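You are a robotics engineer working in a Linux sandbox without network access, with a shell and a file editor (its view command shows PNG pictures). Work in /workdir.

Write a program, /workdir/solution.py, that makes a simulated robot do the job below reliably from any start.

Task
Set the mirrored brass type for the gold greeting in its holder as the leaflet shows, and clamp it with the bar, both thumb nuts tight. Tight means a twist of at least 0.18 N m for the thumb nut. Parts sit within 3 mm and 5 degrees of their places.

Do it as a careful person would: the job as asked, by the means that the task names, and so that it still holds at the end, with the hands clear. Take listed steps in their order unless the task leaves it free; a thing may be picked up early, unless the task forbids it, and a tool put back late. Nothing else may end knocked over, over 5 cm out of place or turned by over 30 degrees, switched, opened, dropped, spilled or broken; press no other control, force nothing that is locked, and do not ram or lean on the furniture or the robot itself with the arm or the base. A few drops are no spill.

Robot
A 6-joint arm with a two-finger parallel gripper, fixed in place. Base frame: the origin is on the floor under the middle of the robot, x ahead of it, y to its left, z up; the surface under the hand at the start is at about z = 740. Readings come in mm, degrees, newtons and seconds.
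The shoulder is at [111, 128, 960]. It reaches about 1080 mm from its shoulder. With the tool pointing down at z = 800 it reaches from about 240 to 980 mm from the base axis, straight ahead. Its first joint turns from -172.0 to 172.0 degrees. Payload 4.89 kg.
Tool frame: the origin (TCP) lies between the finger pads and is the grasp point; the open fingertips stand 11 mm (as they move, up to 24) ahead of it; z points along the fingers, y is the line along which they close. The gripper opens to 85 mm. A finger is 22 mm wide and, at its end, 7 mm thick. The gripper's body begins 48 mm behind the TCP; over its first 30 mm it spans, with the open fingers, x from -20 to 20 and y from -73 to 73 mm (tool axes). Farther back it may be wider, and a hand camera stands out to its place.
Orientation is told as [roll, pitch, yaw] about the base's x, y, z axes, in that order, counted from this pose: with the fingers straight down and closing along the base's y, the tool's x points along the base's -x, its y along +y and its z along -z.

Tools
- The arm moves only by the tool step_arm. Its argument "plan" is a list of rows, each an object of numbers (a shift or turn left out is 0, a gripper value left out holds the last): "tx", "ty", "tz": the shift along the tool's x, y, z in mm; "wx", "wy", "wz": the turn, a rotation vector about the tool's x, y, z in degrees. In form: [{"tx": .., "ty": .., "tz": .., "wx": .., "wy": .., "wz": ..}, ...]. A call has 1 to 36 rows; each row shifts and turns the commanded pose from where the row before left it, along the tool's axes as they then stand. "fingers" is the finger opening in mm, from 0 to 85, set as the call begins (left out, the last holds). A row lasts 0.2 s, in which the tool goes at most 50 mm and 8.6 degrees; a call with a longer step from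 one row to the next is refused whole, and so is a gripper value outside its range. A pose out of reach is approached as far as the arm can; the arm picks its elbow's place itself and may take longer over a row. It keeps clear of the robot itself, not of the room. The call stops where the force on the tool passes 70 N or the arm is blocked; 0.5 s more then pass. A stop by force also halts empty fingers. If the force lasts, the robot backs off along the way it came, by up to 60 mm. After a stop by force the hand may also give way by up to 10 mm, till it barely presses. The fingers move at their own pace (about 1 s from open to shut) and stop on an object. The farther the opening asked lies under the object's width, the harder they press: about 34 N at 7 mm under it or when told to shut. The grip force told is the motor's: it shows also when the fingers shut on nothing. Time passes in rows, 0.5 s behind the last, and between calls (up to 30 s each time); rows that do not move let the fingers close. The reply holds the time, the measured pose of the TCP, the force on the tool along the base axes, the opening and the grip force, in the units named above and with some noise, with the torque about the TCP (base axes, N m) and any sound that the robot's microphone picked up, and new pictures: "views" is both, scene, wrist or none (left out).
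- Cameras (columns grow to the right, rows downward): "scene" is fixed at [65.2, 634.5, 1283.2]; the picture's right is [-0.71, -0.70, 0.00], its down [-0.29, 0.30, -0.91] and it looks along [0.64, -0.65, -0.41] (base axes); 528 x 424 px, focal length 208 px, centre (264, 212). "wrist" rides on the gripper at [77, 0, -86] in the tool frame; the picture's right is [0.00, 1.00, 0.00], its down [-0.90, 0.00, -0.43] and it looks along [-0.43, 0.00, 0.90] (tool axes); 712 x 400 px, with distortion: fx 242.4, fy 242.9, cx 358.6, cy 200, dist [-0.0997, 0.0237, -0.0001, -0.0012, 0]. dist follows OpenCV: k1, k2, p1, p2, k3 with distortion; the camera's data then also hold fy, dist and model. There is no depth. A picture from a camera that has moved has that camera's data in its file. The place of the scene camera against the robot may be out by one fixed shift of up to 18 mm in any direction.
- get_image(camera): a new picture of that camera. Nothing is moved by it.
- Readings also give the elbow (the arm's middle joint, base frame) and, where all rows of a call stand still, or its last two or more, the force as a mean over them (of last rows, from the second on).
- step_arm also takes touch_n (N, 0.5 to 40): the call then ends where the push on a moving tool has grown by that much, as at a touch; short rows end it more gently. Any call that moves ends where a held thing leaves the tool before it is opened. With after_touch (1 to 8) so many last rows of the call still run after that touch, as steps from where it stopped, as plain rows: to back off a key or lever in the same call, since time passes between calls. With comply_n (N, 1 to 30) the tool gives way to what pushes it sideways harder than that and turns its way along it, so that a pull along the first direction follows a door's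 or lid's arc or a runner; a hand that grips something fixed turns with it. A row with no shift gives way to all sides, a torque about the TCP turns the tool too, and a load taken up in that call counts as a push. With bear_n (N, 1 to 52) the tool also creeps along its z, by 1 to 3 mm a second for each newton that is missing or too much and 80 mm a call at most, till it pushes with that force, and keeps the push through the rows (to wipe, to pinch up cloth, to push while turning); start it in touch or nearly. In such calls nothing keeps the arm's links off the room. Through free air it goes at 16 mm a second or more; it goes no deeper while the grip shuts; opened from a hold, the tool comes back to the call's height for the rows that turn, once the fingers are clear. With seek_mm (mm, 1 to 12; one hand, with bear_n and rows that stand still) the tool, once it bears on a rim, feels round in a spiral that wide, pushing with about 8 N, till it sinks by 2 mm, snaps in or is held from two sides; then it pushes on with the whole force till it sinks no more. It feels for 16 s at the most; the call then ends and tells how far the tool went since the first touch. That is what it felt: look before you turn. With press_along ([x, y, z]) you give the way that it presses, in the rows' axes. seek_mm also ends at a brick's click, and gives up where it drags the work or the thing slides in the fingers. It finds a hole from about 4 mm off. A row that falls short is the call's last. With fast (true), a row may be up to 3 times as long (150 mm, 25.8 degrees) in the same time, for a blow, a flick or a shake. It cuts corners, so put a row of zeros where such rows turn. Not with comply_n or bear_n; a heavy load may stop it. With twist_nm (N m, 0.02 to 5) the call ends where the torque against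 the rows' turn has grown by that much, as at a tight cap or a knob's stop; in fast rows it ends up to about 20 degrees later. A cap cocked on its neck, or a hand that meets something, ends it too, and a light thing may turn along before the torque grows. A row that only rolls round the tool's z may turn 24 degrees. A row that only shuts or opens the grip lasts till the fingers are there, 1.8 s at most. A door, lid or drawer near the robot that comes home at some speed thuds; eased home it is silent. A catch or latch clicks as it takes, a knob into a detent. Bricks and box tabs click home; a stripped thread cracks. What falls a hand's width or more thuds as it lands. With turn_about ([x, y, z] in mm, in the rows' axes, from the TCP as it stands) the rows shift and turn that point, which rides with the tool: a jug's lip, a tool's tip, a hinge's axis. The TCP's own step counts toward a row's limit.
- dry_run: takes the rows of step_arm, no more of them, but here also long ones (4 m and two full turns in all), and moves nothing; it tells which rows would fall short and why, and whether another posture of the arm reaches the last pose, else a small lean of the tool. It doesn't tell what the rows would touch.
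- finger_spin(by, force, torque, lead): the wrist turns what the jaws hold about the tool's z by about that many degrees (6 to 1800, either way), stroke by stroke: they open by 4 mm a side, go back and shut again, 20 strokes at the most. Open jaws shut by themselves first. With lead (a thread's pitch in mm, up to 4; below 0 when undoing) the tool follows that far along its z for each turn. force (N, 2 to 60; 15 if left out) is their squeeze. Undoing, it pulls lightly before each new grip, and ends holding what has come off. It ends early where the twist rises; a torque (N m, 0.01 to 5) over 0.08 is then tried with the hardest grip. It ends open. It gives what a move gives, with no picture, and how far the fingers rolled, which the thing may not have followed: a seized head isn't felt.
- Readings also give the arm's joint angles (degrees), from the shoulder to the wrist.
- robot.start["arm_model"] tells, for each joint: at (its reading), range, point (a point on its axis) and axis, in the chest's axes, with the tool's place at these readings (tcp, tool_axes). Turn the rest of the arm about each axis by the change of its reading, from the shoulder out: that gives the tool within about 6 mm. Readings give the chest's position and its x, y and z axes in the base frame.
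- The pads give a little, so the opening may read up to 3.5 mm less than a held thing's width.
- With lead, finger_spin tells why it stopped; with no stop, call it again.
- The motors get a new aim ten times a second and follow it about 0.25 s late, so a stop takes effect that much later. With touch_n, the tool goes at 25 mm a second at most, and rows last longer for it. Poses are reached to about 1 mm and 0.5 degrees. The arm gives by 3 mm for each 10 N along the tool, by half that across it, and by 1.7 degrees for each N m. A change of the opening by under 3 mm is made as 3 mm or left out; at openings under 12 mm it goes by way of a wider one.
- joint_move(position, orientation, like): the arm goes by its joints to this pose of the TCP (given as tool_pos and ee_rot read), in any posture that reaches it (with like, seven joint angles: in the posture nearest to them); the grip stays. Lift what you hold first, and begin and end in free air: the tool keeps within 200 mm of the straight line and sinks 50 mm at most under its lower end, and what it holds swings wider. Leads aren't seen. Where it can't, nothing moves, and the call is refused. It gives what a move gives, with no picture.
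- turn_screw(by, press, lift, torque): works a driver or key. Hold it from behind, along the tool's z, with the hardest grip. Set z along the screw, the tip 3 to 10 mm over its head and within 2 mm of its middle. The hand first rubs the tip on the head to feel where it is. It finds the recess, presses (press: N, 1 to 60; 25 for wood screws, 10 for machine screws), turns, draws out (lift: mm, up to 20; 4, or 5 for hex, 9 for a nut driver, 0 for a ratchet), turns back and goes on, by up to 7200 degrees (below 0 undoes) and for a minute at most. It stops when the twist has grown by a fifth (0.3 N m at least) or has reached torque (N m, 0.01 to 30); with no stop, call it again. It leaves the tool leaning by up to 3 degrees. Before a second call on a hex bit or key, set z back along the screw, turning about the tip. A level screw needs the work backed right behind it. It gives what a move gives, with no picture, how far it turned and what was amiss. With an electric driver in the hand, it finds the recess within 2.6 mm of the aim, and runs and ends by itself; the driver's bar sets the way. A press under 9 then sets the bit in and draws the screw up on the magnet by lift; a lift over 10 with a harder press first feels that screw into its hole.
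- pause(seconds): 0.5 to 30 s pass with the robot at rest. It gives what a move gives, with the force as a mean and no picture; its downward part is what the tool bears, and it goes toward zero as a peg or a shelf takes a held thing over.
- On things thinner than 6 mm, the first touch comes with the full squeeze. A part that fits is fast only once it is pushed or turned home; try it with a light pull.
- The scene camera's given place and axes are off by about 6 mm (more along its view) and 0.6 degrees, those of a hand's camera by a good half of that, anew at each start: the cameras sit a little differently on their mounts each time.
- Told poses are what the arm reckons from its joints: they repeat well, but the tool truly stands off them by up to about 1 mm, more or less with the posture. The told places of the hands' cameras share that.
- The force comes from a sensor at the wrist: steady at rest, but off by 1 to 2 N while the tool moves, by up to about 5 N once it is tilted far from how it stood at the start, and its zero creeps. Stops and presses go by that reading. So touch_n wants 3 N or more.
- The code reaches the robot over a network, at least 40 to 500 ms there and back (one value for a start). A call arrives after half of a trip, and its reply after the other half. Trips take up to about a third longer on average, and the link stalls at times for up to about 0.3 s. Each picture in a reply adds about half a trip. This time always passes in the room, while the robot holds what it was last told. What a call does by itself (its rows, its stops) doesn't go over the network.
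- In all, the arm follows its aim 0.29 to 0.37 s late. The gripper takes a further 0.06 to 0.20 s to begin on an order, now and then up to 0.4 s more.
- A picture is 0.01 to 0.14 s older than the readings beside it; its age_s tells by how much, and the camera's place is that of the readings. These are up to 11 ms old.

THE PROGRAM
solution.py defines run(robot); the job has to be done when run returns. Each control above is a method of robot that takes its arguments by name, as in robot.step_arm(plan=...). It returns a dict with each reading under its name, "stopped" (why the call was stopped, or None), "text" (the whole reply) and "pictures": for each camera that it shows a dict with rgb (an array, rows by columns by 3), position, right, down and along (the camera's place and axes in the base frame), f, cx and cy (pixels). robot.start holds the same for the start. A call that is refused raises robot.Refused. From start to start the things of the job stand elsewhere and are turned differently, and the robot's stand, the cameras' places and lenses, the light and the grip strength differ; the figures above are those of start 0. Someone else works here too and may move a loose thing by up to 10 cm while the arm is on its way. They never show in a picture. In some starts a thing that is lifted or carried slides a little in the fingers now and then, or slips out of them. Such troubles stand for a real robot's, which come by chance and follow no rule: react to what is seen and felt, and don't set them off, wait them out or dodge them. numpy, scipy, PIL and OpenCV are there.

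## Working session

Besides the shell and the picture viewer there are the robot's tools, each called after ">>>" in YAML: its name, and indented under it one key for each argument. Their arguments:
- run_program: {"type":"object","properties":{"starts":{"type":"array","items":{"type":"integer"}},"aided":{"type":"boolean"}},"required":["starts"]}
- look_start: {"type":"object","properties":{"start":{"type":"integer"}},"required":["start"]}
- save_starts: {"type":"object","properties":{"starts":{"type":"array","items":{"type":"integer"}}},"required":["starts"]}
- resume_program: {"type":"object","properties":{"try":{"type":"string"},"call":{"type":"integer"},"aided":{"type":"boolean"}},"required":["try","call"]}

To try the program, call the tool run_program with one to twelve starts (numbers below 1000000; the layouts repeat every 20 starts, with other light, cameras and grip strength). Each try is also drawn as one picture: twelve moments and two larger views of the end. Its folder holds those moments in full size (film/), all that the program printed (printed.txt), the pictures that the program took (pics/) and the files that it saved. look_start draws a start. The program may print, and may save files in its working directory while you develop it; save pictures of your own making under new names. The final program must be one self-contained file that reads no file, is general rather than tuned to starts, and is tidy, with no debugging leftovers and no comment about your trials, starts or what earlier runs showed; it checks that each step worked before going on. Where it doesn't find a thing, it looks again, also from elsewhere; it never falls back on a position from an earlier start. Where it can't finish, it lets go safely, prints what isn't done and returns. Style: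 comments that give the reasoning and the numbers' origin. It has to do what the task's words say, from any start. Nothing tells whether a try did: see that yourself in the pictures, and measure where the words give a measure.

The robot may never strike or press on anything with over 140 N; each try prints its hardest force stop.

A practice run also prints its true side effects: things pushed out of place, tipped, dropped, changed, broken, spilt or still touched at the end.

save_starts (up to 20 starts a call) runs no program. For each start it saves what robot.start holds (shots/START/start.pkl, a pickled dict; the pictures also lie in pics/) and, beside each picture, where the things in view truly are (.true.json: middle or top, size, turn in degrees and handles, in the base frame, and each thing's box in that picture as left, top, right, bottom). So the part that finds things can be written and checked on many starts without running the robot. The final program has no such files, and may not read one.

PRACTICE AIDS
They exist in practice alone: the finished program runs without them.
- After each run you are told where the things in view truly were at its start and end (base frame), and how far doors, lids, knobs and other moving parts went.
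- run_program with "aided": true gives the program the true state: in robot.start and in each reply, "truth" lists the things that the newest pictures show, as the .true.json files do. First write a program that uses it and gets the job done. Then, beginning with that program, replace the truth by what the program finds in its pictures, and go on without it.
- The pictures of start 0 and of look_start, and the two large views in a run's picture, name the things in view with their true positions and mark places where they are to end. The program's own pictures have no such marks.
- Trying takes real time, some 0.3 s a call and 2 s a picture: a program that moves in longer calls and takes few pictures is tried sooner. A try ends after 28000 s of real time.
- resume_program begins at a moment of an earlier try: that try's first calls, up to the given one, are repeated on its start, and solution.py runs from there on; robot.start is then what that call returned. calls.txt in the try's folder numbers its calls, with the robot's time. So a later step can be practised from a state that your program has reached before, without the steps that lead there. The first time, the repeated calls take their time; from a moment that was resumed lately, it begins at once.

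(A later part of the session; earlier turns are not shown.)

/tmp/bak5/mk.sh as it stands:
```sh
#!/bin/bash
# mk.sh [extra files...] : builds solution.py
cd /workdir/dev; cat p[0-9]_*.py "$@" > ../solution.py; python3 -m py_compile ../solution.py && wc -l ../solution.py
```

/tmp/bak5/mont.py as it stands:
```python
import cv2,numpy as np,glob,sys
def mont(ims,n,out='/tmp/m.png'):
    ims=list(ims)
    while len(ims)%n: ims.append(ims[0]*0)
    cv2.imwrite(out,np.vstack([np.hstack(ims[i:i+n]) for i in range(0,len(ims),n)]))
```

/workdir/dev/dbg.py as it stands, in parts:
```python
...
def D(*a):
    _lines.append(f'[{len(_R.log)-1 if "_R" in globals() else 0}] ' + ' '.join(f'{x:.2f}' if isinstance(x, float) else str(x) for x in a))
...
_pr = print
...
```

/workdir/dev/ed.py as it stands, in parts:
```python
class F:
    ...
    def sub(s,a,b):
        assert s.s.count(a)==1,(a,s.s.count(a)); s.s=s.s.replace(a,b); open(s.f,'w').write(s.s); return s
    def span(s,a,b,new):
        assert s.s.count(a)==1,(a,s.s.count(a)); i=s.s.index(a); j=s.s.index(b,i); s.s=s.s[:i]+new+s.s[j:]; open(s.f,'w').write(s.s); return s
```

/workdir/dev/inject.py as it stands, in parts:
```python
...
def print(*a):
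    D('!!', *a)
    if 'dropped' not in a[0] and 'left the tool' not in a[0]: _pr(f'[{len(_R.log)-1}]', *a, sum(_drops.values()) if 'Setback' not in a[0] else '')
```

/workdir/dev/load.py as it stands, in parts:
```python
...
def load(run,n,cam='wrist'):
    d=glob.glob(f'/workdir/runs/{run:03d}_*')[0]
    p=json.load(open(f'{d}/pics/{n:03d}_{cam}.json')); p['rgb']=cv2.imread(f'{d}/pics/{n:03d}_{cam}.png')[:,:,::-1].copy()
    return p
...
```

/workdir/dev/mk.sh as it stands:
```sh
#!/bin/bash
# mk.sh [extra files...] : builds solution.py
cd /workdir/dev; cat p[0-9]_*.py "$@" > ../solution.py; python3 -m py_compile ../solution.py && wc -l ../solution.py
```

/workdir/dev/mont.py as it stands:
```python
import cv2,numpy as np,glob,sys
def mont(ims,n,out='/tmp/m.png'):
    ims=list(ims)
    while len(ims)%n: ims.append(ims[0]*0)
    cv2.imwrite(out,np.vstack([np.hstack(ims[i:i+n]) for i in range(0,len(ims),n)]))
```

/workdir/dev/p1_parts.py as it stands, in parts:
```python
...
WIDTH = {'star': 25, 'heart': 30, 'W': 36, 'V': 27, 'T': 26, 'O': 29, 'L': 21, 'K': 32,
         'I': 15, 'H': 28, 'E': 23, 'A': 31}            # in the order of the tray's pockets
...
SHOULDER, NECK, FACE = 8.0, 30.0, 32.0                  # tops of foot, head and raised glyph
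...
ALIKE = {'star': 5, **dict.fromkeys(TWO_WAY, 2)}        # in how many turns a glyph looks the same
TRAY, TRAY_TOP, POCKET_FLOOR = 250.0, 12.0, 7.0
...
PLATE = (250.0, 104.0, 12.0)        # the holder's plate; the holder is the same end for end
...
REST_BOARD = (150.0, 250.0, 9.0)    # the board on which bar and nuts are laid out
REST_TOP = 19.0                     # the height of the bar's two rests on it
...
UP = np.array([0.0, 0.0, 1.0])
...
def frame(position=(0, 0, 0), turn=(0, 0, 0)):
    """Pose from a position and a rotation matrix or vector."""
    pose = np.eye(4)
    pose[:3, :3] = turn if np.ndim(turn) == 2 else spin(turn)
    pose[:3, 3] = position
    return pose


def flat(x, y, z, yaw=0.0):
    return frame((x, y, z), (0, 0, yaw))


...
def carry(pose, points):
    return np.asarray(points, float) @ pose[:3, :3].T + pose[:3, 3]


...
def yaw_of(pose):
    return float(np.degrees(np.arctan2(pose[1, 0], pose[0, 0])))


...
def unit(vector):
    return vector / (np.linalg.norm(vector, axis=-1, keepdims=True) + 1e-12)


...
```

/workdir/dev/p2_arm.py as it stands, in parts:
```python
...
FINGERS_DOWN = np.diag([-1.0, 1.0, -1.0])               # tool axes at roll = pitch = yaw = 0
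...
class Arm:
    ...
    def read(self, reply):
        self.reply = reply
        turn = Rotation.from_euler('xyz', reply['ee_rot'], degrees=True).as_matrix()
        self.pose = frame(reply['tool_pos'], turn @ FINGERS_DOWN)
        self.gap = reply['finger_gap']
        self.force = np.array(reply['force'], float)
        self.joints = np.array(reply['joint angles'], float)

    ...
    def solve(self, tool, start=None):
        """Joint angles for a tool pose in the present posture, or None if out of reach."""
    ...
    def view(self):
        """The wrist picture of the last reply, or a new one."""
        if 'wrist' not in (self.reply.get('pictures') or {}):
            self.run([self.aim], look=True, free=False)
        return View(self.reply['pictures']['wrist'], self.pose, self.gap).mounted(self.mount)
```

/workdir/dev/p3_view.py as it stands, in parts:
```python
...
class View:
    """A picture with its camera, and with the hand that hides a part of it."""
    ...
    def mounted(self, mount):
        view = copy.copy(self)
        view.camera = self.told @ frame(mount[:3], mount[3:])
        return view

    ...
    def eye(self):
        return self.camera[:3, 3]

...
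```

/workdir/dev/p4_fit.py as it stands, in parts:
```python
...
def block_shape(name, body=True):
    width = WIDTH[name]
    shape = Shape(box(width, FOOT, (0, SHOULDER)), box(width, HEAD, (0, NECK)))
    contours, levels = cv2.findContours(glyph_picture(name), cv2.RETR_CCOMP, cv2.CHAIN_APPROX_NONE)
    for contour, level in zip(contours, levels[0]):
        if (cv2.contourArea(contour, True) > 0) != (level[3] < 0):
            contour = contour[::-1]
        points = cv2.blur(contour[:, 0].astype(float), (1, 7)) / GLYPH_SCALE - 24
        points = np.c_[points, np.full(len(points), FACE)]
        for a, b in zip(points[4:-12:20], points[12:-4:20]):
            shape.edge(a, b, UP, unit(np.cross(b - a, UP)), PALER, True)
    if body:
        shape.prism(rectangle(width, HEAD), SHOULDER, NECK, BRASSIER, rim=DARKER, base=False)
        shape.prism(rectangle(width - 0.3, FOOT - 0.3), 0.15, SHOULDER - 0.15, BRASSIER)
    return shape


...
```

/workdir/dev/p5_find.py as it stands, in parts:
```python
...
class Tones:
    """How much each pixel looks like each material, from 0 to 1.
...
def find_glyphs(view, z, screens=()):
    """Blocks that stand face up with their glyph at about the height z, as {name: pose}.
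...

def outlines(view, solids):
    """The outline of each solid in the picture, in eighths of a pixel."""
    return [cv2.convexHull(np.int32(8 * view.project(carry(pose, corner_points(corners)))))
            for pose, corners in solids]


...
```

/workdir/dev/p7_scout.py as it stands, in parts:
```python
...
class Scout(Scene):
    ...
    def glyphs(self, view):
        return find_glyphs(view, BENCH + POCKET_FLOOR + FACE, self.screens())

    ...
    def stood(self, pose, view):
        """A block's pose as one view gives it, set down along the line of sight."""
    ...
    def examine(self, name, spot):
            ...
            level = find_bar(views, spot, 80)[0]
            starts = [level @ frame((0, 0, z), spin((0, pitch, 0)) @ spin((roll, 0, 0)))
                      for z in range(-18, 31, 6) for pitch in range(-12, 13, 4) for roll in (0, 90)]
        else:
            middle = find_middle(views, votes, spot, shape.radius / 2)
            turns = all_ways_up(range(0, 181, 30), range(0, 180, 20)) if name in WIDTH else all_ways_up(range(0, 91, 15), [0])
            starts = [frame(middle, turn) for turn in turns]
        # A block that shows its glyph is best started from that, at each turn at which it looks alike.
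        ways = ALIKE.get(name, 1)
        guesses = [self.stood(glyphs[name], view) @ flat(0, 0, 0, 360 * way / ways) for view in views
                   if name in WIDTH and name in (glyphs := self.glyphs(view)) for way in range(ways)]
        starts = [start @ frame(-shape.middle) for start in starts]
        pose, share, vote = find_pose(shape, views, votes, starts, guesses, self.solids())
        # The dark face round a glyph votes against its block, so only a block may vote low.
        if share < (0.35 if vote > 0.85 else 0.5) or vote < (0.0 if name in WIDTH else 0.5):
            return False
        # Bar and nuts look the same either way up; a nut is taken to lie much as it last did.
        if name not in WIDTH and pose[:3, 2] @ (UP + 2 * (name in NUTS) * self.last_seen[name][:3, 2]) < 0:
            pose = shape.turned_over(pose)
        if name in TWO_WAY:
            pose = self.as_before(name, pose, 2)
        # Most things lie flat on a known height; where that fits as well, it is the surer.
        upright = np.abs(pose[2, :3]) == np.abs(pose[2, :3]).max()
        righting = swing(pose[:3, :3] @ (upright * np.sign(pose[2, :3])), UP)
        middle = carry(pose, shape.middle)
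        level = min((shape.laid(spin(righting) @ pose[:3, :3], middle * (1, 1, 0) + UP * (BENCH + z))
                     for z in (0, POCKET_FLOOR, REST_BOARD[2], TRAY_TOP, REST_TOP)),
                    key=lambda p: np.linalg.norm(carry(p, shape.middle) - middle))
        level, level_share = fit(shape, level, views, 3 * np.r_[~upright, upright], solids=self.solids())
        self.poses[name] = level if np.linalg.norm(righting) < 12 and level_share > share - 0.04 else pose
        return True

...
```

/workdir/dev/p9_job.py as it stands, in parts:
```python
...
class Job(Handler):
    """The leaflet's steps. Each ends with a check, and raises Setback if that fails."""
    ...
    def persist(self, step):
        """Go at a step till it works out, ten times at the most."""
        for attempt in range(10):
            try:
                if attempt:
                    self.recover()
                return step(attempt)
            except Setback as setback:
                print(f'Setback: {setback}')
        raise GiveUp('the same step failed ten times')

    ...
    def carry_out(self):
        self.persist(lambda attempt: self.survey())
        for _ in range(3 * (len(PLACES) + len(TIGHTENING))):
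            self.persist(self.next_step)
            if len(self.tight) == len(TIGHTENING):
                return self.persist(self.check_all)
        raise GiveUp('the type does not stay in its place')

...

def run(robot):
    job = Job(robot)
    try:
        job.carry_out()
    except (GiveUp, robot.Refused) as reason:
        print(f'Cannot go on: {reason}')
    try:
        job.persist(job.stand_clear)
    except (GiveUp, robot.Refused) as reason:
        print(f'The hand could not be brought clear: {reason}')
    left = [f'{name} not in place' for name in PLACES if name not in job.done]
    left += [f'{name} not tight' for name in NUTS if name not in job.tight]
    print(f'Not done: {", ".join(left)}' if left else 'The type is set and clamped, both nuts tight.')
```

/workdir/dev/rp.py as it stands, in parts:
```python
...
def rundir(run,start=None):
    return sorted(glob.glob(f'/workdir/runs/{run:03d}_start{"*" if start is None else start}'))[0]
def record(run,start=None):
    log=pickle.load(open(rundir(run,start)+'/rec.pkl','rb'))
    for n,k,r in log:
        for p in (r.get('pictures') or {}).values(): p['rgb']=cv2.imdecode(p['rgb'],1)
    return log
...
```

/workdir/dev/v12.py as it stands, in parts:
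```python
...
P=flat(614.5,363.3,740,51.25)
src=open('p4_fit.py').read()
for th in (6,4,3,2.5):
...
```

View /tmp/m.png

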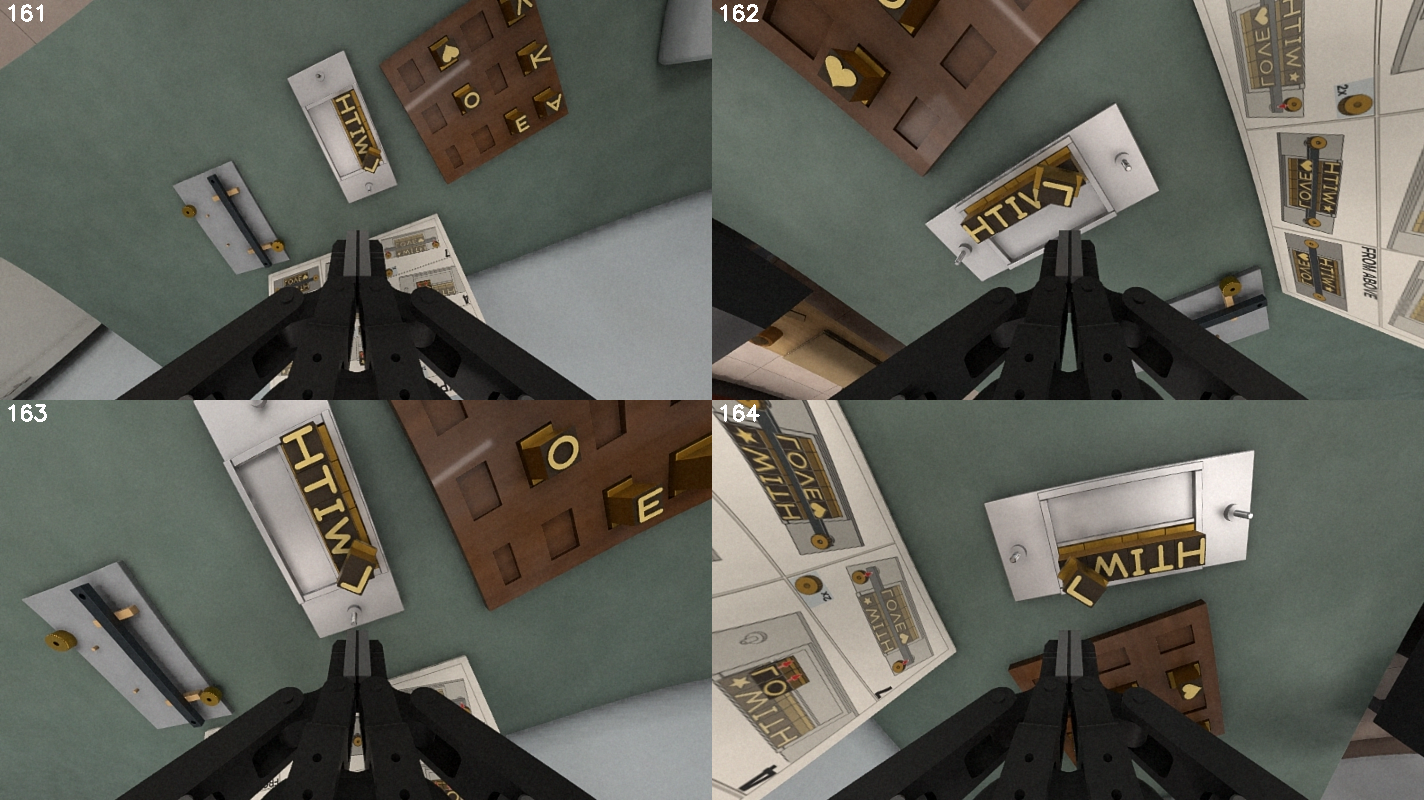

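```bash
cd /workdir/dev; cat ed.py rp.py st2.py res.py cont.py; cat stats.py
```

```text
class F:
    def __init__(s,f): s.f=f; s.s=open(f).read()
    def sub(s,a,b):
        assert s.s.count(a)==1,(a,s.s.count(a)); s.s=s.s.replace(a,b); open(s.f,'w').write(s.s); return s
    def span(s,a,b,new):
        assert s.s.count(a)==1,(a,s.s.count(a)); i=s.s.index(a); j=s.s.index(b,i); s.s=s.s[:i]+new+s.s[j:]; open(s.f,'w').write(s.s); return s
# replay helpers
from lib import *
import glob
def rundir(run,start=None):
    return sorted(glob.glob(f'/workdir/runs/{run:03d}_start{"*" if start is None else start}'))[0]
def record(run,start=None):
    log=pickle.load(open(rundir(run,start)+'/rec.pkl','rb'))
    for n,k,r in log:
        for p in (r.get('pictures') or {}).values(): p['rgb']=cv2.imdecode(p['rgb'],1)
    return log
class End(BaseException): pass
class Replay:
    class Refused(Exception): pass
    def __init__(s,log,stop=None): s.log=log; s.start=log[0][2]; s.i=0; s.stop=stop or len(log)-1
    def __getattr__(s,n):
        def g(**k):
            if s.i>=s.stop: raise End()
            s.i+=1; assert s.log[s.i][0]==n,(s.i,n,s.log[s.i][0]); return s.log[s.i][2]
        return g
# st2.py RUN START CALL : state at the last step begun at or before that call (numbers of log.txt); prints the call to resume at
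import sys,glob,pickle
run,start,call=map(int,sys.argv[1:4])
d=sorted(glob.glob(f'/workdir/runs/{run:03d}_start{start}'))[0]
A=pickle.load(open(d+'/states.pkl','rb')); n=len(pickle.load(open(d+'/rec.pkl','rb')))-1
c=max(k for k in A if isinstance(k,int) and k<=call)
import re
total=max(int(m) for m in re.findall(r'^\s*(\d+)',open(d+'/calls.txt').read(),re.M))
key=f'{run}_{start}_{c}'
pickle.dump(dict(A[c],views=A['views'],start=A['start']),open(f'/workdir/dev/state_{key}.pkl','wb')); open('/workdir/dev/key.txt','w').write(key)
print(key,'resume at',c+total-n,A[c]['done'],A[c]['held'])

def load_job(robot,key):
    S=_pk.load(open(f'/workdir/dev/state_{key}.pkl','rb'))
    robot.start=dict(S['start'],**robot.start); robot.start.setdefault('pictures',{})
    j=Job(robot)
    for k in ('poses','last_seen','done','held','in_hand','bench'): setattr(j,k,S[k])
    j.screwed=S.get('screwed',set()); j.tight=S.get('tight',[])
    def obj(c,d):
        o=c.__new__(c); o.__dict__.update(d); return o
    j.survey_views=[obj(View,dict(v,tones=obj(Tones,v['tones']))) for v in S['views']]
    j.grip=S['grip'] and obj(Grip,S['grip'])
    j.arm.mount,j.arm.aim,j.arm.doubt=S['mount'],S['aim'],S['doubt']
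    return j
def _run(robot):
    j=load_job(robot,open('/workdir/dev/key.txt').read().strip())
    j.survey=lambda: None
    globals()['Job']=lambda r: j
    _run0(robot)
import re,glob,sys,numpy as np
for d in sorted(sum((glob.glob(f'/workdir/runs/{int(r):03d}_*') for r in sys.argv[1:]),[])):
    L=open(d+'/log.txt').read().split('\n'); step=None; z={'set_block':[],'run_nut_down':[],'fit_bar':[]}; last=None; conf=[]; hov=[]; bar=[]; nut=[]; grip=0
    for l in L:
        w=l.split()
        if len(w)<2: continue
        if w[1] in z or w[1]=='put_down': step=w[1]
        num=lambda s:[float(x) for x in re.findall(r'-?\d+\.?\d*',s)]
        if w[1] in('feel','seek') and step in z: last=num(l.split(']',1)[1])[2]
        if ('fit sits' in l or 'finger_spin' in l) and last is not None and step in z: z[step].append(last); last=None
        if 'fit confirm' in l: conf.append(float(w[-1]))
        if 'fit hover' in l: hov.append(float(w[-1]))
        if 'fit sits bar' in l: bar.append(float(w[-1]))
        if re.search('fit sits .* nut',l): nut.append(float(w[-1]))
        if 'STOP step_arm' in l and '0.26' in l: grip=float(w[-1])
    b=z['set_block']
    print(d[14:],'blk %.1f %.1f %.1f'%(min(b),np.median(b),max(b)),'bar',z['fit_bar'],'nut',z['run_nut_down'],'conf',sorted(conf)[:2],'hov',sorted(hov)[:2],'sitsbar',bar,'nut',min(nut or [0]),'grip',grip)
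```

```bash
cd /workdir/dev; python3 stats.py 35 36 37 | cut -c1-220 | head -60
```

```text
035_start10 blk -0.7 0.1 0.7 bar [19.0] nut [5.8] conf [0.0, 0.72] hov [0.81, 0.82] sitsbar [0.91, 0.67] nut 0.8 grip 25.3
035_start11 blk -0.5 -0.2 0.6 bar [17.9] nut [5.8] conf [0.69, 0.75] hov [0.8, 0.81] sitsbar [0.97, 0.84] nut 0.81 grip 38.9
035_start12 blk -0.5 0.1 0.4 bar [18.2] nut [6.9] conf [0.68, 0.73] hov [0.79, 0.82] sitsbar [0.97, 0.76] nut 0.8 grip 35.8
035_start13 blk -0.4 0.3 0.7 bar [18.2] nut [5.8, 5.8] conf [0.76, 0.78] hov [0.83, 0.86] sitsbar [0.88, 0.75] nut 0.8 grip 37.4
035_start14 blk -1.5 -0.6 -0.2 bar [18.1] nut [5.2] conf [0.69, 0.74] hov [0.78, 0.79] sitsbar [0.94, 0.75] nut 0.79 grip 38.5
035_start15 blk -0.4 0.4 2.0 bar [19.4] nut [7.1, 6.2] conf [0.65, 0.69] hov [0.77, 0.78] sitsbar [0.81, 0.76] nut 0.8 grip 28.6
036_start1 blk -0.4 0.1 0.7 bar [18.9] nut [4.2, 6.7] conf [0.72, 0.73] hov [0.58, 0.81] sitsbar [0.97, 0.79] nut 0.72 grip 23.5
036_start16 blk 0.4 1.0 1.8 bar [19.5] nut [7.9] conf [0.67, 0.72] hov [0.63, 0.7] sitsbar [0.89, 0.76] nut 0.77 grip 29.7
036_start17 blk -1.2 -0.6 -0.4 bar [17.5] nut [5.6] conf [0.68, 0.68] hov [0.78, 0.82] sitsbar [0.88, 0.78] nut 0.84 grip 28.8
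036_start18 blk -0.3 0.2 0.9 bar [19.3] nut [5.5, 6.1] conf [0.7, 0.7] hov [0.69, 0.74] sitsbar [0.92, 0.69] nut 0.87 grip 44.8
036_start19 blk -1.2 -0.3 0.2 bar [17.5] nut [5.5] conf [0.67, 0.7] hov [0.75, 0.8] sitsbar [0.91, 0.64] nut 0.82 grip 42.1
036_start3 blk -0.4 0.0 0.7 bar [] nut [] conf [0.51, 0.51] hov [0.78, 0.79] sitsbar [] nut 0 grip 0
036_start4 blk -0.1 0.5 1.2 bar [19.7] nut [5.6] conf [0.75, 0.76] hov [0.75, 0.81] sitsbar [0.89, 0.69] nut 0.77 grip 27.7
036_start5 blk 0.1 0.7 1.9 bar [18.5] nut [] conf [0.72, 0.73] hov [0.27, 0.75] sitsbar [0.94, 0.79] nut 0.78 grip 43.7
037_start100 blk -0.1 0.5 1.1 bar [18.0] nut [7.0] conf [0.68, 0.69] hov [0.67, 0.69] sitsbar [0.92, 0.74] nut 0.78 grip 43.3
037_start101 blk -0.4 0.2 0.5 bar [18.5] nut [7.2] conf [0.68, 0.72] hov [0.72, 0.78] sitsbar [0.95, 0.75] nut 0.82 grip 31.1
037_start102 blk -0.8 -0.4 0.2 bar [17.3] nut [5.1, 5.6] conf [0.7, 0.74] hov [0.7, 0.73] sitsbar [0.86, 0.78] nut 0.79 grip 29.0
037_start103 blk -0.5 -0.1 0.6 bar [18.4] nut [] conf [0.72, 0.72] hov [0.73, 0.73] sitsbar [0.86, 0.74] nut 0.78 grip 34.2
037_start104 blk -0.6 0.1 1.3 bar [18.8] nut [5.9] conf [0.75, 0.75] hov [0.17, 0.73] sitsbar [0.91, 0.61] nut 0.83 grip 41.9
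037_start105 blk -0.9 -0.2 2.3 bar [18.9] nut [] conf [0.53, 0.69] hov [0.81, 0.81] sitsbar [0.83, 0.79] nut 0.77 grip 41.4
037_start106 blk -0.7 0.2 2.3 bar [19.3] nut [5.3, 5.7] conf [0.64, 0.66] hov [0.8, 0.82] sitsbar [0.85, 0.71] nut 0.82 grip 25.2
037_start107 blk -0.2 0.1 0.6 bar [18.4] nut [6.2] conf [0.6, 0.67] hov [0.74, 0.74] sitsbar [0.95, 0.9] nut 0.84 grip 30.1
037_start108 blk -1.0 -0.5 0.0 bar [17.1] nut [6.0] conf [0.72, 0.74] hov [0.85, 0.85] sitsbar [0.91, 0.8] nut 0.84 grip 19.3
037_start3 blk -0.3 0.2 3.5 bar [18.5] nut [] conf [0.7, 0.71] hov [0.75, 0.78] sitsbar [0.94, 0.77] nut 0.82 grip 19.9
```

```bash
cd /workdir/runs; for d in 035_* 036_* 037_*; do echo "== $d: $(grep -a '!! Setback' $d/log.txt | sed 's/.*Setback: //' | cut -c1-60 | tr '\n' '|')"; done
```

```text
== 035_start10: the first nut is not where it was|stopped in row 16: the held thing left the tool; the command|the first nut went down past the start of the thread|the first nut has to be turned over|
== 035_start11: 
== 035_start12: 
== 035_start13: 
== 035_start14: 
== 035_start15: 
== 036_start1: stopped in row 9: the held thing left the tool; the commande|the first nut is not in the fingers|
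== 036_start16: the second nut stops 8 mm above its place|the second nut stops 8 mm above its place|stopped in row 3: the held thing left the tool; the commande|
== 036_start17: 
== 036_start18: stopped in row 6: the held thing left the tool; the commande|
== 036_start19: the O is not in the fingers|
== 036_start3: stopped in row 4: the held thing left the tool; the commande|stopped in row 29: the held thing left the tool; the command|stopped in row 12: the held thing left the tool; the command|the heart is not where it was|the heart is not where it was|the heart is not where it was|the heart is not where it was|the heart is not where it was|the heart is not where it was|the heart is not where it was|the heart is not where it was|the heart is not where it was|
== 036_start4: 
== 036_start5: stopped in row 4: the held thing left the tool; the commande|the E stops 4 mm above its place|
== 037_start100: the star sat askew in the fingers|stopped in row 4: the held thing left the tool; the commande|
== 037_start101: 
== 037_start102: the bar is not in the fingers|stopped in row 3: the held thing left the tool; the commande|
== 037_start103: stopped in row 4: the held thing left the tool; the commande|
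== 037_start104: stopped in row 22: the held thing left the tool; the command|
== 037_start105: 
== 037_start106: stopped in row 4: the held thing left the tool; the commande|
== 037_start107: stopped in row 5: the held thing left the tool; the commande|stopped in row 5: the held thing left the tool; the commande|stopped in row 16: the held thing left the tool; the command|stopped in row 8: the held thing left the tool; the commande|the second nut went down past the start of the thread|the second nut has to be turned over|stopped in row 7: the held thing left the tool; the commande|
== 037_start108: 
== 037_start3: stopped in row 13: the held thing left the tool; the command|
```

```bash
cd /workdir/dev; cat lib.py; cat > w1.py <<'E'
from rp import *
import sys
run,start=38,214
log=record(run,start); A=pickle.load(open(rundir(run,start)+'/states.pkl','rb'))
c=max(k for k in A if isinstance(k,int) and k<=161); S=A[c]
def view_at(i):
    r=log[i][2]; turn=Rotation.from_euler('xyz',r['ee_rot'],degrees=True).as_matrix()
    v=View(r['pictures']['wrist'],frame(r['tool_pos'],turn@FINGERS_DOWN),r['finger_gap']).mounted(S['mount']); v.tones=Tones(v,S['bench']); return v
for i in (161,162,163,164):
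    v=view_at(i)
    for z in (779,816):
        g=find_glyphs(v,z); print(i,z,{n:np.round(p[:3,3]).tolist() for n,p in g.items() if n in('L','W')})
E
python3 w1.py
```

```text
import glob as _g,pickle,json,sys,time
for _f in sorted(_g.glob('/workdir/dev/p[0-9]_*.py')): exec(compile(open(_f).read(),_f,'exec'))
np.set_printoptions(precision=2,suppress=True,linewidth=200)
from mont import mont
class Fake:
    def __init__(s,n): s.start=pickle.load(open(f'/workdir/shots/{n}/start.pkl','rb'))
def pose_of(r): return frame(r['tool_pos'],Rotation.from_euler('xyz',r['ee_rot'],degrees=True).as_matrix()@FINGERS_DOWN)
def view_of(r): return View(r['pictures']['wrist'],pose_of(r),r['finger_gap'])
161 779 {'L': [616.0, -267.0, 748.0]}
161 816 {'L': [605.0, -263.0, 783.0]}
162 779 {'L': [597.0, -275.0, 751.0]}
162 816 {'L': [604.0, -263.0, 783.0]}
163 779 {'L': [617.0, -269.0, 752.0]}
163 816 {'L': [605.0, -263.0, 783.0]}
164 779 {'L': [608.0, -249.0, 750.0]}
164 816 {'L': [605.0, -263.0, 783.0]}
```

```bash
cd /workdir/dev; python3 - <<'E'
from ed import F
f=F('p7_scout.py')
f.span("        ways = ALIKE.get(name, 1)\n        guesses = [self.stood(glyphs[name], view)", "        starts = [start @ frame(-shape.middle)",
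'''        ways = ALIKE.get(name, 1)
        sightings = [(glyphs[name], view) for view in views
                     if name in WIDTH and name in (glyphs := self.glyphs(view))]
        stands = [self.stood(*sighting) for sighting in sightings]
        if len(sightings) > 1:          # it may also stand on top of other type
            stands.append(sighted_from_all(sightings))
        guesses = [pose @ flat(0, 0, 0, 360 * way / ways) for pose in stands for way in range(ways)]
''')
f.sub("for z in (0, POCKET_FLOOR, REST_BOARD[2], TRAY_TOP, REST_TOP)),","for z in (0, POCKET_FLOOR, REST_BOARD[2], TRAY_TOP, REST_TOP, PLATE[2] + FACE)),")
f=F('p5_find.py')
f.sub('''def outlines(view, solids):''','''def sighted_from_all(sightings):
    """The pose of an upright block whose glyph lies where the lines of sight to it meet.
    Each sighting is the pose that one view gives it, and that view."""
    rays = [unit(carry(pose, UP * FACE) - view.eye) for pose, view in sightings]
    across = [np.eye(3) - np.outer(ray, ray) for ray in rays]
    face = np.linalg.solve(sum(across), sum(a @ view.eye for a, (_, view) in zip(across, sightings)))
    return flat(*face - UP * FACE, yaw_of(sightings[0][0]))


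def outlines(view, solids):''')
f=F('p4_fit.py')
f.sub("len(points)\n\n\n\ndef fit","len(points)\n\n\ndef fit")
E
python3 st2.py 38 214 161; ./mk.sh dbg.py res.py cont.py
```

```text
38_214_160 resume at 160 ['star', 'W', 'I', 'T', 'H'] None
2079 ../solution.py
```

>>> resume_program:
  try: "038_start214"
  call: 160

```text
start 214: the program ran to its end; ended at 1200 s after 182 calls; force stops 0; side effects: none; picture: runs/039_start214/film.png
truly, at the start (base frame, mm): type holder middle [557.0, -287.0, 760.0], turned -2.0 degrees; brass star block middle [514.0, -149.0, 763.0], turned -81.0 degrees; letter w block middle [495.0, -30.0, 763.0], turned -81.0 degrees; letter i block middle [676.0, -123.0, 763.0], turned -81.0 degrees; letter t block middle [595.0, -136.0, 763.0], turned -81.0 degrees; letter h block middle [667.0, -64.0, 763.0], turned -81.0 degrees; letter l block middle [576.0, -17.0, 763.0], turned -81.0 degrees; letter o block middle [586.0, -77.0, 763.0], turned -81.0 degrees; letter v block middle [486.0, 29.0, 763.0], turned -81.0 degrees; letter e block middle [657.0, -4.0, 763.0], turned -81.0 degrees; brass heart block middle [505.0, -90.0, 763.0], turned -81.0 degrees; clamp bar middle [625.0, -565.0, 764.0], turned -5.0 degrees; thumb nut middle [551.0, -658.0, 755.0], turned 179.0 degrees; thumb nut middle [706.0, -529.0, 755.0], turned -130.0 degrees; clamp board middle [622.0, -594.0, 749.0], turned -95.0 degrees
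truly, at the end (base frame, mm): type holder middle [557.0, -287.0, 760.0], turned -2.0 degrees; brass star block middle [611.0, -267.0, 768.0], turned -2.0 degrees; letter w block middle [581.0, -266.0, 768.0], turned -2.0 degrees; letter i block middle [555.0, -265.0, 768.0], turned -2.0 degrees; letter t block middle [535.0, -265.0, 768.0], turned -2.0 degrees; letter h block middle [508.0, -264.0, 768.0], turned -2.0 degrees; letter l block middle [612.0, -312.0, 768.0], turned -2.0 degrees; letter o block middle [587.0, -311.0, 768.0], turned -2.0 degrees; letter v block middle [559.0, -310.0, 768.0], turned -2.0 degrees; letter e block middle [534.0, -309.0, 768.0], turned -2.0 degrees; brass heart block middle [506.0, -308.0, 768.0], turned -2.0 degrees; clamp bar middle [557.0, -288.0, 765.0], turned -2.0 degrees; thumb nut middle [662.0, -291.0, 776.0], turned -146.0 degrees; thumb nut middle [452.0, -284.0, 776.0], turned 176.0 degrees; type board middle [581.0, -47.0, 746.0], turned -81.0 degrees; leaflet middle [874.0, -400.0, 873.0], turned -91.0 degrees
[182] The type is set and clamped, both nuts tight.
```

```bash
cd /workdir/dev; python3 - <<'E'
from ed import F
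f=F('p9_job.py')
f.sub("            except Setback as setback:\n","            except (Setback, self.arm.robot.Refused) as setback:\n")
f.span("def run(robot):","    left = [f'{name} not in place'",'''def run(robot):
    job = Job(robot)
    try:
        job.carry_out()
    except Exception as reason:         # whatever it is, the hand still has to let go and stand clear
        print(f'Cannot go on: {reason}')
    try:
        job.persist(job.stand_clear)
    except GiveUp as reason:
        print(f'The hand could not be brought clear: {reason}')
''')
E
python3 - <<'E'
s=open('/workdir/dev/dbg.py').read()
if '_co = Job.carry_out' not in s:
    s+='''_co = Job.carry_out
def _carry(s):
    try: return _co(s)
    except GiveUp: raise
    except Exception: _pr(_tb.format_exc()[-900:]); D(_tb.format_exc()); raise
Job.carry_out = _carry
'''
    open('/workdir/dev/dbg.py','w').write(s)
E
./mk.sh dbg.py inject.py
```

```text
2093 ../solution.py
```

>>> run_program:
  starts: [215,216,217,218,219,220,221,222]

```text
start 215: the program ran to its end; ended at 2334 s after 739 calls; force stops 0; side effects: none; picture: runs/040_start215/film.png
truly, at the start (base frame, mm): type holder middle [582.0, -218.0, 760.0], turned -26.0 degrees; brass star block middle [548.0, -30.0, 763.0], turned -78.0 degrees; letter w block middle [523.0, 87.0, 763.0], turned -78.0 degrees; letter i block middle [709.0, 4.0, 763.0], turned -78.0 degrees; letter t block middle [629.0, -13.0, 763.0], turned -78.0 degrees; letter h block middle [696.0, 63.0, 763.0], turned -78.0 degrees; letter l block middle [479.0, 210.0, 756.0], turned 113.0 degrees; letter o block middle [616.0, 46.0, 763.0], turned -78.0 degrees; letter v block middle [511.0, 146.0, 763.0], turned -78.0 degrees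; letter e block middle [684.0, 122.0, 763.0], turned -78.0 degrees; brass heart block middle [536.0, 29.0, 763.0], turned -78.0 degrees; clamp bar middle [625.0, -430.0, 764.0], turned -2.0 degrees; thumb nut middle [719.0, -506.0, 755.0], turned -6.0 degrees; letter k block middle [591.0, 163.0, 763.0], turned -78.0 degrees; letter a block middle [671.0, 180.0, 763.0], turned -78.0 degrees; type board middle [610.0, 75.0, 746.0], turned -78.0 degrees
truly, at the end (base frame, mm): type holder middle [582.0, -218.0, 760.0], turned -26.0 degrees; brass star block middle [525.0, -215.0, 768.0], turned 154.0 degrees; letter w block middle [552.0, -229.0, 768.0], turned 154.0 degrees; letter t block middle [593.0, -249.0, 768.0], turned 154.0 degrees; letter h block middle [618.0, -260.0, 768.0], turned -26.0 degrees; letter l block middle [675.0, -119.0, 757.0], turned -90.0 degrees; letter o block middle [616.0, 46.0, 763.0], turned -78.0 degrees; letter v block middle [511.0, 146.0, 763.0], turned -78.0 degrees; letter e block middle [684.0, 122.0, 763.0], turned -78.0 degrees; brass heart block middle [536.0, 29.0, 763.0], turned -78.0 degrees; clamp bar middle [625.0, -430.0, 764.0], turned -2.0 degrees; thumb nut middle [719.0, -506.0, 755.0], turned -6.0 degrees; thumb nut middle [624.0, -491.0, 755.0], turned 74.0 degrees; leaflet middle [870.0, -210.0, 873.0], turned -90.0 degrees; type board middle [610.0, 75.0, 746.0], turned -78.0 degrees; letter k block middle [591.0, 163.0, 763.0], turned -78.0 degrees
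[199] Setback: the L could not be stood upright 
[266] Setback: the L could not be stood upright 
[333] Setback: the L could not be stood upright 
[400] Setback: the L could not be stood upright 
[467] Setback: the L could not be stood upright 
[534] Setback: the L could not be stood upright 
[604] Setback: the L could not be stood upright 
[671] Setback: the L could not be stood upright 
[738] Setback: the L could not be stood upright 
[738] Cannot go on: the same step failed ten times 2
[739] Not done: L not in place, O not in place, V not in place, E not in place, heart not in place, bar not in place, first nut not in place, second nut not in place, first nut not tight, second nut not tight 2

start 216: the program ran to its end; ended at 1555 s after 390 calls; force stops 0; side effects: none; picture: runs/040_start216/film.png
truly, at the start (base frame, mm): type holder middle [737.0, 303.0, 760.0], turned 40.0 degrees; brass star block middle [559.0, 360.0, 763.0], turned -53.0 degrees; letter w block middle [486.0, 456.0, 763.0], turned -53.0 degrees; letter i block middle [690.0, 460.0, 763.0], turned -53.0 degrees; letter t block middle [624.0, 410.0, 763.0], turned -53.0 degrees; letter h block middle [653.0, 507.0, 763.0], turned -53.0 degrees; letter l block middle [552.0, 505.0, 763.0], turned -53.0 degrees; letter o block middle [588.0, 458.0, 763.0], turned -53.0 degrees; letter v block middle [450.0, 504.0, 763.0], turned -53.0 degrees; letter e block middle [617.0, 555.0, 763.0], turned -53.0 degrees; brass heart block middle [523.0, 408.0, 763.0], turned -53.0 degrees; clamp bar middle [944.0, 140.0, 764.0], turned 43.0 degrees; thumb nut middle [892.0, 39.0, 755.0], turned -46.0 degrees; thumb nut middle [1044.0, 153.0, 755.0], turned 55.0 degrees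; orange t-shirt middle [214.0, 735.0, 776.0], its own corners (two of the hem, then the upper outer ends) [[273.0, 682.0, 745.0], [216.0, 727.0, 745.0], [249.0, 839.0, 745.0], [198.0, 641.0, 745.0]], the middle of its top edge [171.0, 810.0, 749.0], 20% lying open; garment tub middle [223.0, 739.0, 782.0], turned 45.0 degrees
truly, at the end (base frame, mm): type holder middle [737.0, 303.0, 760.0], turned 40.0 degrees; brass star block middle [763.0, 355.0, 768.0], turned 40.0 degrees; letter w block middle [740.0, 335.0, 768.0], turned 40.0 degrees; letter i block middle [720.0, 319.0, 768.0], turned 40.0 degrees; letter t block middle [704.0, 305.0, 768.0], turned 40.0 degrees; letter h block middle [683.0, 287.0, 768.0], turned 39.0 degrees; letter l block middle [793.0, 322.0, 768.0], turned 40.0 degrees; letter o block middle [774.0, 305.0, 768.0], turned 40.0 degrees; letter v block middle [753.0, 287.0, 768.0], turned 40.0 degrees; letter e block middle [734.0, 271.0, 768.0], turned 40.0 degrees; brass heart block middle [713.0, 254.0, 768.0], turned 40.0 degrees; clamp bar middle [737.0, 302.0, 765.0], turned 40.0 degrees; thumb nut middle [656.0, 236.0, 776.0], turned -141.0 degrees; thumb nut middle [817.0, 371.0, 776.0], turned 48.0 degrees; leaflet middle [951.0, 487.0, 873.0], turned -45.0 degrees; type board middle [570.0, 482.0, 746.0], turned -53.0 degrees
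[77] Setback: the W does not sit in its place 
[390] The type is set and clamped, both nuts tight. 4

start 217: the program ran to its end; ended at 394 s after 108 calls; force stops 0; side effects: none; picture: runs/040_start217/film.png
truly, at the start (base frame, mm): type holder middle [682.0, 314.0, 760.0], turned -25.0 degrees; brass star block middle [470.0, 393.0, 763.0], turned -45.0 degrees; letter w block middle [385.0, 479.0, 763.0], turned -45.0 degrees; letter i block middle [586.0, 509.0, 763.0], turned -45.0 degrees; letter t block middle [528.0, 451.0, 763.0], turned -45.0 degrees; letter h block middle [544.0, 551.0, 763.0], turned -45.0 degrees; letter l block middle [444.0, 536.0, 763.0], turned -45.0 degrees; letter o block middle [486.0, 494.0, 763.0], turned -45.0 degrees; letter v block middle [343.0, 521.0, 763.0], turned -45.0 degrees; letter e block middle [502.0, 594.0, 763.0], turned -45.0 degrees; brass heart block middle [428.0, 436.0, 763.0], turned -45.0 degrees; clamp bar middle [831.0, 173.0, 764.0], turned 45.0 degrees; thumb nut middle [876.0, 90.0, 755.0], turned 54.0 degrees
truly, at the end (base frame, mm): type holder middle [682.0, 314.0, 760.0], turned -25.0 degrees; brass star block middle [603.0, 263.0, 756.0], turned 149.0 degrees; letter w block middle [385.0, 479.0, 763.0], turned -45.0 degrees; letter i block middle [586.0, 509.0, 763.0], turned -45.0 degrees; letter t block middle [528.0, 451.0, 763.0], turned -45.0 degrees; letter h block middle [544.0, 551.0, 763.0], turned -45.0 degrees; letter l block middle [444.0, 536.0, 763.0], turned -45.0 degrees; letter o block middle [486.0, 494.0, 763.0], turned -45.0 degrees; letter v block middle [343.0, 521.0, 763.0], turned -45.0 degrees; letter e block middle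 [502.0, 594.0, 763.0], turned -45.0 degrees; brass heart block middle [428.0, 436.0, 763.0], turned -45.0 degrees; clamp bar middle [831.0, 173.0, 764.0], turned 45.0 degrees; thumb nut middle [974.0, 213.0, 753.0], turned -74.0 degrees; thumb nut middle [876.0, 90.0, 755.0], turned 54.0 degrees
[31] Setback: there was no room to grip the star 
[107] Cannot go on: the star was not found 2
[108] Not done: star not in place, W not in place, I not in place, T not in place, H not in place, L not in place, O not in place, V not in place, E not in place, heart not in place, bar not in place, first nut not in place, second nut not in place, first nut not tight, second nut not tight 2

start 218: the program ran to its end; ended at 2377 s after 656 calls; force stops 0; side effects: none; picture: runs/040_start218/film.png
truly, at the start (base frame, mm): type holder middle [594.0, -308.0, 760.0], turned 110.0 degrees; brass star block middle [499.0, -92.0, 763.0], turned -98.0 degrees; letter w block middle [516.0, 27.0, 763.0], turned -98.0 degrees; letter i block middle [661.0, -115.0, 763.0], turned -98.0 degrees; letter t block middle [580.0, -104.0, 763.0], turned -98.0 degrees; letter h block middle [670.0, -56.0, 763.0], turned -98.0 degrees; letter l block middle [597.0, 15.0, 763.0], turned -98.0 degrees; letter o block middle [589.0, -44.0, 763.0], turned -98.0 degrees; letter v block middle [525.0, 86.0, 763.0], turned -98.0 degrees; letter e block middle [678.0, 3.0, 763.0], turned -98.0 degrees; brass heart block middle [508.0, -33.0, 763.0], turned -98.0 degrees; clamp bar middle [610.0, -515.0, 764.0], turned 1.0 degrees; thumb nut middle [576.0, -618.0, 755.0], turned 119.0 degrees; thumb nut middle [671.0, -605.0, 755.0], turned 12.0 degrees; letter k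 block middle [606.0, 74.0, 763.0], turned -98.0 degrees; letter a block middle [687.0, 63.0, 763.0], turned -98.0 degrees
truly, at the end (base frame, mm): type holder middle [594.0, -308.0, 760.0], turned 110.0 degrees; brass star block middle [554.0, -266.0, 768.0], turned 110.0 degrees; letter w block middle [565.0, -295.0, 768.0], turned 110.0 degrees; letter i block middle [574.0, -319.0, 768.0], turned 110.0 degrees; letter t block middle [582.0, -338.0, 768.0], turned 110.0 degrees; letter h block middle [591.0, -363.0, 768.0], turned 110.0 degrees; letter l block middle [596.0, -249.0, 768.0], turned 110.0 degrees; letter o block middle [605.0, -272.0, 768.0], turned 110.0 degrees; letter v block middle [615.0, -298.0, 768.0], turned 110.0 degrees; letter e block middle [623.0, -322.0, 768.0], turned 110.0 degrees; brass heart block middle [632.0, -347.0, 768.0], turned 110.0 degrees; clamp bar middle [595.0, -308.0, 765.0], turned -70.0 degrees; thumb nut middle [558.0, -210.0, 776.0], turned -65.0 degrees; thumb nut middle [631.0, -407.0, 776.0], turned 41.0 degrees; leaflet middle [874.0, -307.0, 873.0], turned -85.0 degrees; clamp board middle [611.0, -545.0, 749.0], turned -89.0 degrees
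[83] Setback: the star is not in the fingers 
[124] Setback: there was no room to grip the I 
[457] Setback: the first nut went down past the start of the thread 
[462] Setback: the first nut has to be turned over 
[554] Setback: the second nut went down past the start of the thread 
[559] Setback: the second nut has to be turned over 
[656] The type is set and clamped, both nuts tight. 10

start 219: the program ran to its end; ended at 1923 s after 580 calls; force stops 0; side effects: none; picture: runs/040_start219/film.png
truly, at the start (base frame, mm): type holder middle [714.0, 191.0, 760.0], turned -91.0 degrees; brass star block middle [560.0, 324.0, 763.0], turned -35.0 degrees; letter w block middle [462.0, 394.0, 763.0], turned -35.0 degrees; letter i block middle [655.0, 458.0, 763.0], turned -35.0 degrees; letter t block middle [608.0, 391.0, 763.0], turned -35.0 degrees; letter h block middle [606.0, 492.0, 763.0], turned -35.0 degrees; letter l block middle [510.0, 460.0, 763.0], turned -35.0 degrees; letter o block middle [444.0, 567.0, 756.0], turned 147.0 degrees; letter v block middle [414.0, 428.0, 763.0], turned -35.0 degrees; letter e block middle [558.0, 527.0, 763.0], turned -35.0 degrees; brass heart block middle [511.0, 359.0, 763.0], turned -35.0 degrees; clamp bar middle [906.0, 104.0, 764.0], turned 49.0 degrees; thumb nut middle [948.0, 215.0, 755.0], turned 83.0 degrees; letter k block middle [461.0, 495.0, 763.0], turned -35.0 degrees; type board middle [535.0, 443.0, 746.0], turned -36.0 degrees; letter a block middle [509.0, 562.0, 763.0], turned -35.0 degrees
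truly, at the end (base frame, mm): type holder middle [714.0, 191.0, 760.0], turned -91.0 degrees; brass star block middle [692.0, 244.0, 768.0], turned 89.0 degrees; letter w block middle [692.0, 214.0, 768.0], turned 89.0 degrees; letter i block middle [692.0, 188.0, 768.0], turned 89.0 degrees; letter t block middle [692.0, 168.0, 768.0], turned 89.0 degrees; letter h block middle [691.0, 141.0, 768.0], turned 89.0 degrees; letter l block middle [737.0, 246.0, 768.0], turned 89.0 degrees; letter o block middle [737.0, 221.0, 768.0], turned -91.0 degrees; letter v block middle [737.0, 193.0, 768.0], turned 89.0 degrees; letter e block middle [736.0, 168.0, 768.0], turned 89.0 degrees; brass heart block middle [736.0, 141.0, 768.0], turned 89.0 degrees; clamp bar middle [715.0, 191.0, 765.0], turned 89.0 degrees; thumb nut middle [715.0, 296.0, 776.0], turned 85.0 degrees; thumb nut middle [712.0, 86.0, 776.0], turned 88.0 degrees; clamp board middle [929.0, 84.0, 749.0], turned -41.0 degrees; leaflet middle [941.0, 427.0, 873.0], turned -44.0 degrees
[126] Setback: the L is not in the fingers 
[471] Setback: the second nut went down past the start of the thread 
[476] Setback: the second nut has to be turned over 
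[497] Setback: the fingers met something on the way to the second nut 
[580] The type is set and clamped, both nuts tight. 7

start 220: the program ran to its end; ended at 1254 s after 416 calls; force stops 0; side effects: none; picture: runs/040_start220/film.png
truly, at the start (base frame, mm): type holder middle [686.0, 180.0, 760.0], turned 17.0 degrees; brass star block middle [510.0, 228.0, 756.0], turned -132.0 degrees; letter w block middle [441.0, 377.0, 763.0], turned -45.0 degrees; letter i block middle [434.0, 304.0, 756.0], turned 43.0 degrees; letter t block middle [583.0, 350.0, 763.0], turned -45.0 degrees; letter h block middle [599.0, 450.0, 763.0], turned -45.0 degrees; letter l block middle [499.0, 435.0, 763.0], turned -45.0 degrees; letter o block middle [541.0, 392.0, 763.0], turned -45.0 degrees; letter v block middle [398.0, 419.0, 763.0], turned -45.0 degrees; letter e block middle [556.0, 493.0, 763.0], turned -45.0 degrees; brass heart block middle [483.0, 334.0, 763.0], turned -45.0 degrees; clamp bar middle [874.0, 49.0, 764.0], turned 44.0 degrees; thumb nut middle [883.0, 135.0, 751.0], turned -102.0 degrees; thumb nut middle [1034.0, 71.0, 752.0], turned 170.0 degrees
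truly, at the end (base frame, mm): type holder middle [686.0, 180.0, 760.0], turned 17.0 degrees; brass star block middle [731.0, 217.0, 768.0], turned 17.0 degrees; letter w block middle [702.0, 208.0, 768.0], turned 17.0 degrees; letter i block middle [677.0, 201.0, 768.0], turned 17.0 degrees; letter t block middle [658.0, 195.0, 768.0], turned 17.0 degrees; letter h block middle [632.0, 187.0, 768.0], turned 17.0 degrees; letter l block middle [746.0, 175.0, 768.0], turned 17.0 degrees; letter o block middle [722.0, 167.0, 768.0], turned 17.0 degrees; letter v block middle [695.0, 159.0, 768.0], turned 16.0 degrees; letter e block middle [658.0, 193.0, 800.0], turned 59.0 degrees; brass heart block middle [483.0, 334.0, 763.0], turned -45.0 degrees; clamp bar middle [874.0, 49.0, 764.0], turned 44.0 degrees; thumb nut middle [883.0, 135.0, 751.0], turned -102.0 degrees; thumb nut middle [1034.0, 71.0, 752.0], turned 170.0 degrees; letter k block middle [456.0, 477.0, 763.0], turned -45.0 degrees; type board middle [520.0, 414.0, 746.0], turned -45.0 degrees
[31] Setback: the star sat askew in the fingers 
[415] Cannot go on: the E was not found 8
[416] Not done: E not in place, heart not in place, bar not in place, first nut not in place, second nut not in place, first nut not tight, second nut not tight 8

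start 221: the program ran to its end; ended at 1749 s after 506 calls; force stops 0; side effects: none; picture: runs/040_start221/film.png
truly, at the start (base frame, mm): type holder middle [666.0, 190.0, 760.0], turned 35.0 degrees; brass star block middle [505.0, 256.0, 763.0], turned -55.0 degrees; letter w block middle [436.0, 355.0, 763.0], turned -55.0 degrees; letter i block middle [639.0, 351.0, 763.0], turned -55.0 degrees; letter t block middle [572.0, 304.0, 763.0], turned -55.0 degrees; letter h block middle [605.0, 400.0, 763.0], turned -55.0 degrees; letter l block middle [503.0, 402.0, 763.0], turned -55.0 degrees; letter o block middle [538.0, 353.0, 763.0], turned -55.0 degrees; letter v block middle [402.0, 404.0, 763.0], turned -55.0 degrees; letter e block middle [570.0, 449.0, 763.0], turned -55.0 degrees; brass heart block middle [471.0, 306.0, 763.0], turned -55.0 degrees; clamp bar middle [862.0, 61.0, 764.0], turned 43.0 degrees; thumb nut middle [1020.0, 110.0, 746.0], turned 78.0 degrees; thumb nut middle [926.0, 197.0, 746.0], turned 139.0 degrees; type board middle [521.0, 377.0, 746.0], turned -55.0 degrees; letter k block middle [469.0, 451.0, 763.0], turned -55.0 degrees
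truly, at the end (base frame, mm): type holder middle [666.0, 190.0, 760.0], turned 35.0 degrees; brass star block middle [697.0, 239.0, 768.0], turned 35.0 degrees; letter w block middle [672.0, 222.0, 768.0], turned 35.0 degrees; letter i block middle [651.0, 207.0, 768.0], turned 35.0 degrees; letter t block middle [634.0, 195.0, 768.0], turned 35.0 degrees; letter h block middle [611.0, 179.0, 768.0], turned 35.0 degrees; letter l block middle [724.0, 203.0, 768.0], turned 35.0 degrees; letter o block middle [704.0, 189.0, 768.0], turned 35.0 degrees; letter v block middle [681.0, 173.0, 768.0], turned 35.0 degrees; letter e block middle [660.0, 159.0, 768.0], turned 35.0 degrees; brass heart block middle [637.0, 143.0, 768.0], turned 35.0 degrees; clamp bar middle [667.0, 190.0, 765.0], turned 35.0 degrees; thumb nut middle [752.0, 250.0, 776.0], turned 151.0 degrees; thumb nut middle [580.0, 130.0, 776.0], turned -3.0 degrees; type board middle [521.0, 377.0, 746.0], turned -55.0 degrees; leaflet middle [905.0, 396.0, 873.0], turned -45.0 degrees
[222] Setback: the V is not where it was 
[388] Setback: the first nut went down past the start of the thread 
[393] Setback: the first nut has to be turned over 
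[506] The type is set and clamped, both nuts tight. 5

start 222: the program ran to its end; ended at 1797 s after 509 calls; force stops 0; side effects: none; picture: runs/040_start222/film.png
truly, at the start (base frame, mm): type holder middle [682.0, 309.0, 760.0], turned 75.0 degrees; brass star block middle [485.0, 430.0, 763.0], turned -45.0 degrees; letter w block middle [401.0, 516.0, 763.0], turned -45.0 degrees; letter i block middle [601.0, 546.0, 763.0], turned -45.0 degrees; letter t block middle [543.0, 488.0, 763.0], turned -45.0 degrees; letter h block middle [559.0, 589.0, 763.0], turned -45.0 degrees; letter l block middle [459.0, 573.0, 763.0], turned -45.0 degrees; letter o block middle [501.0, 531.0, 763.0], turned -45.0 degrees; letter v block middle [358.0, 558.0, 763.0], turned -45.0 degrees; letter e block middle [517.0, 631.0, 763.0], turned -45.0 degrees; brass heart block middle [443.0, 473.0, 763.0], turned -45.0 degrees; clamp bar middle [866.0, 209.0, 764.0], turned 45.0 degrees; thumb nut middle [883.0, 94.0, 755.0], turned 102.0 degrees; thumb nut middle [907.0, 310.0, 755.0], turned -42.0 degrees
truly, at the end (base frame, mm): type holder middle [682.0, 309.0, 760.0], turned 75.0 degrees; brass star block middle [674.0, 366.0, 768.0], turned 75.0 degrees; letter w block middle [667.0, 337.0, 768.0], turned 75.0 degrees; letter i block middle [660.0, 312.0, 768.0], turned -105.0 degrees; letter t block middle [655.0, 292.0, 768.0], turned 75.0 degrees; letter h block middle [648.0, 266.0, 768.0], turned 75.0 degrees; letter l block middle [718.0, 356.0, 768.0], turned 75.0 degrees; letter o block middle [712.0, 332.0, 768.0], turned 75.0 degrees; letter v block middle [705.0, 305.0, 768.0], turned 75.0 degrees; letter e block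 middle [698.0, 281.0, 768.0], turned 75.0 degrees; brass heart block middle [691.0, 255.0, 768.0], turned 74.0 degrees; clamp bar middle [683.0, 309.0, 765.0], turned 75.0 degrees; thumb nut middle [710.0, 410.0, 776.0], turned 163.0 degrees; thumb nut middle [655.0, 208.0, 776.0], turned -177.0 degrees; clamp board middle [887.0, 187.0, 749.0], turned -45.0 degrees; leaflet middle [875.0, 552.0, 873.0], turned -42.0 degrees
[416] Setback: there was no room to grip the second nut 
[427] Setback: there was no room to grip the second nut 
[438] Setback: there was no room to grip the second nut 
[509] The type is set and clamped, both nuts tight. 7
```

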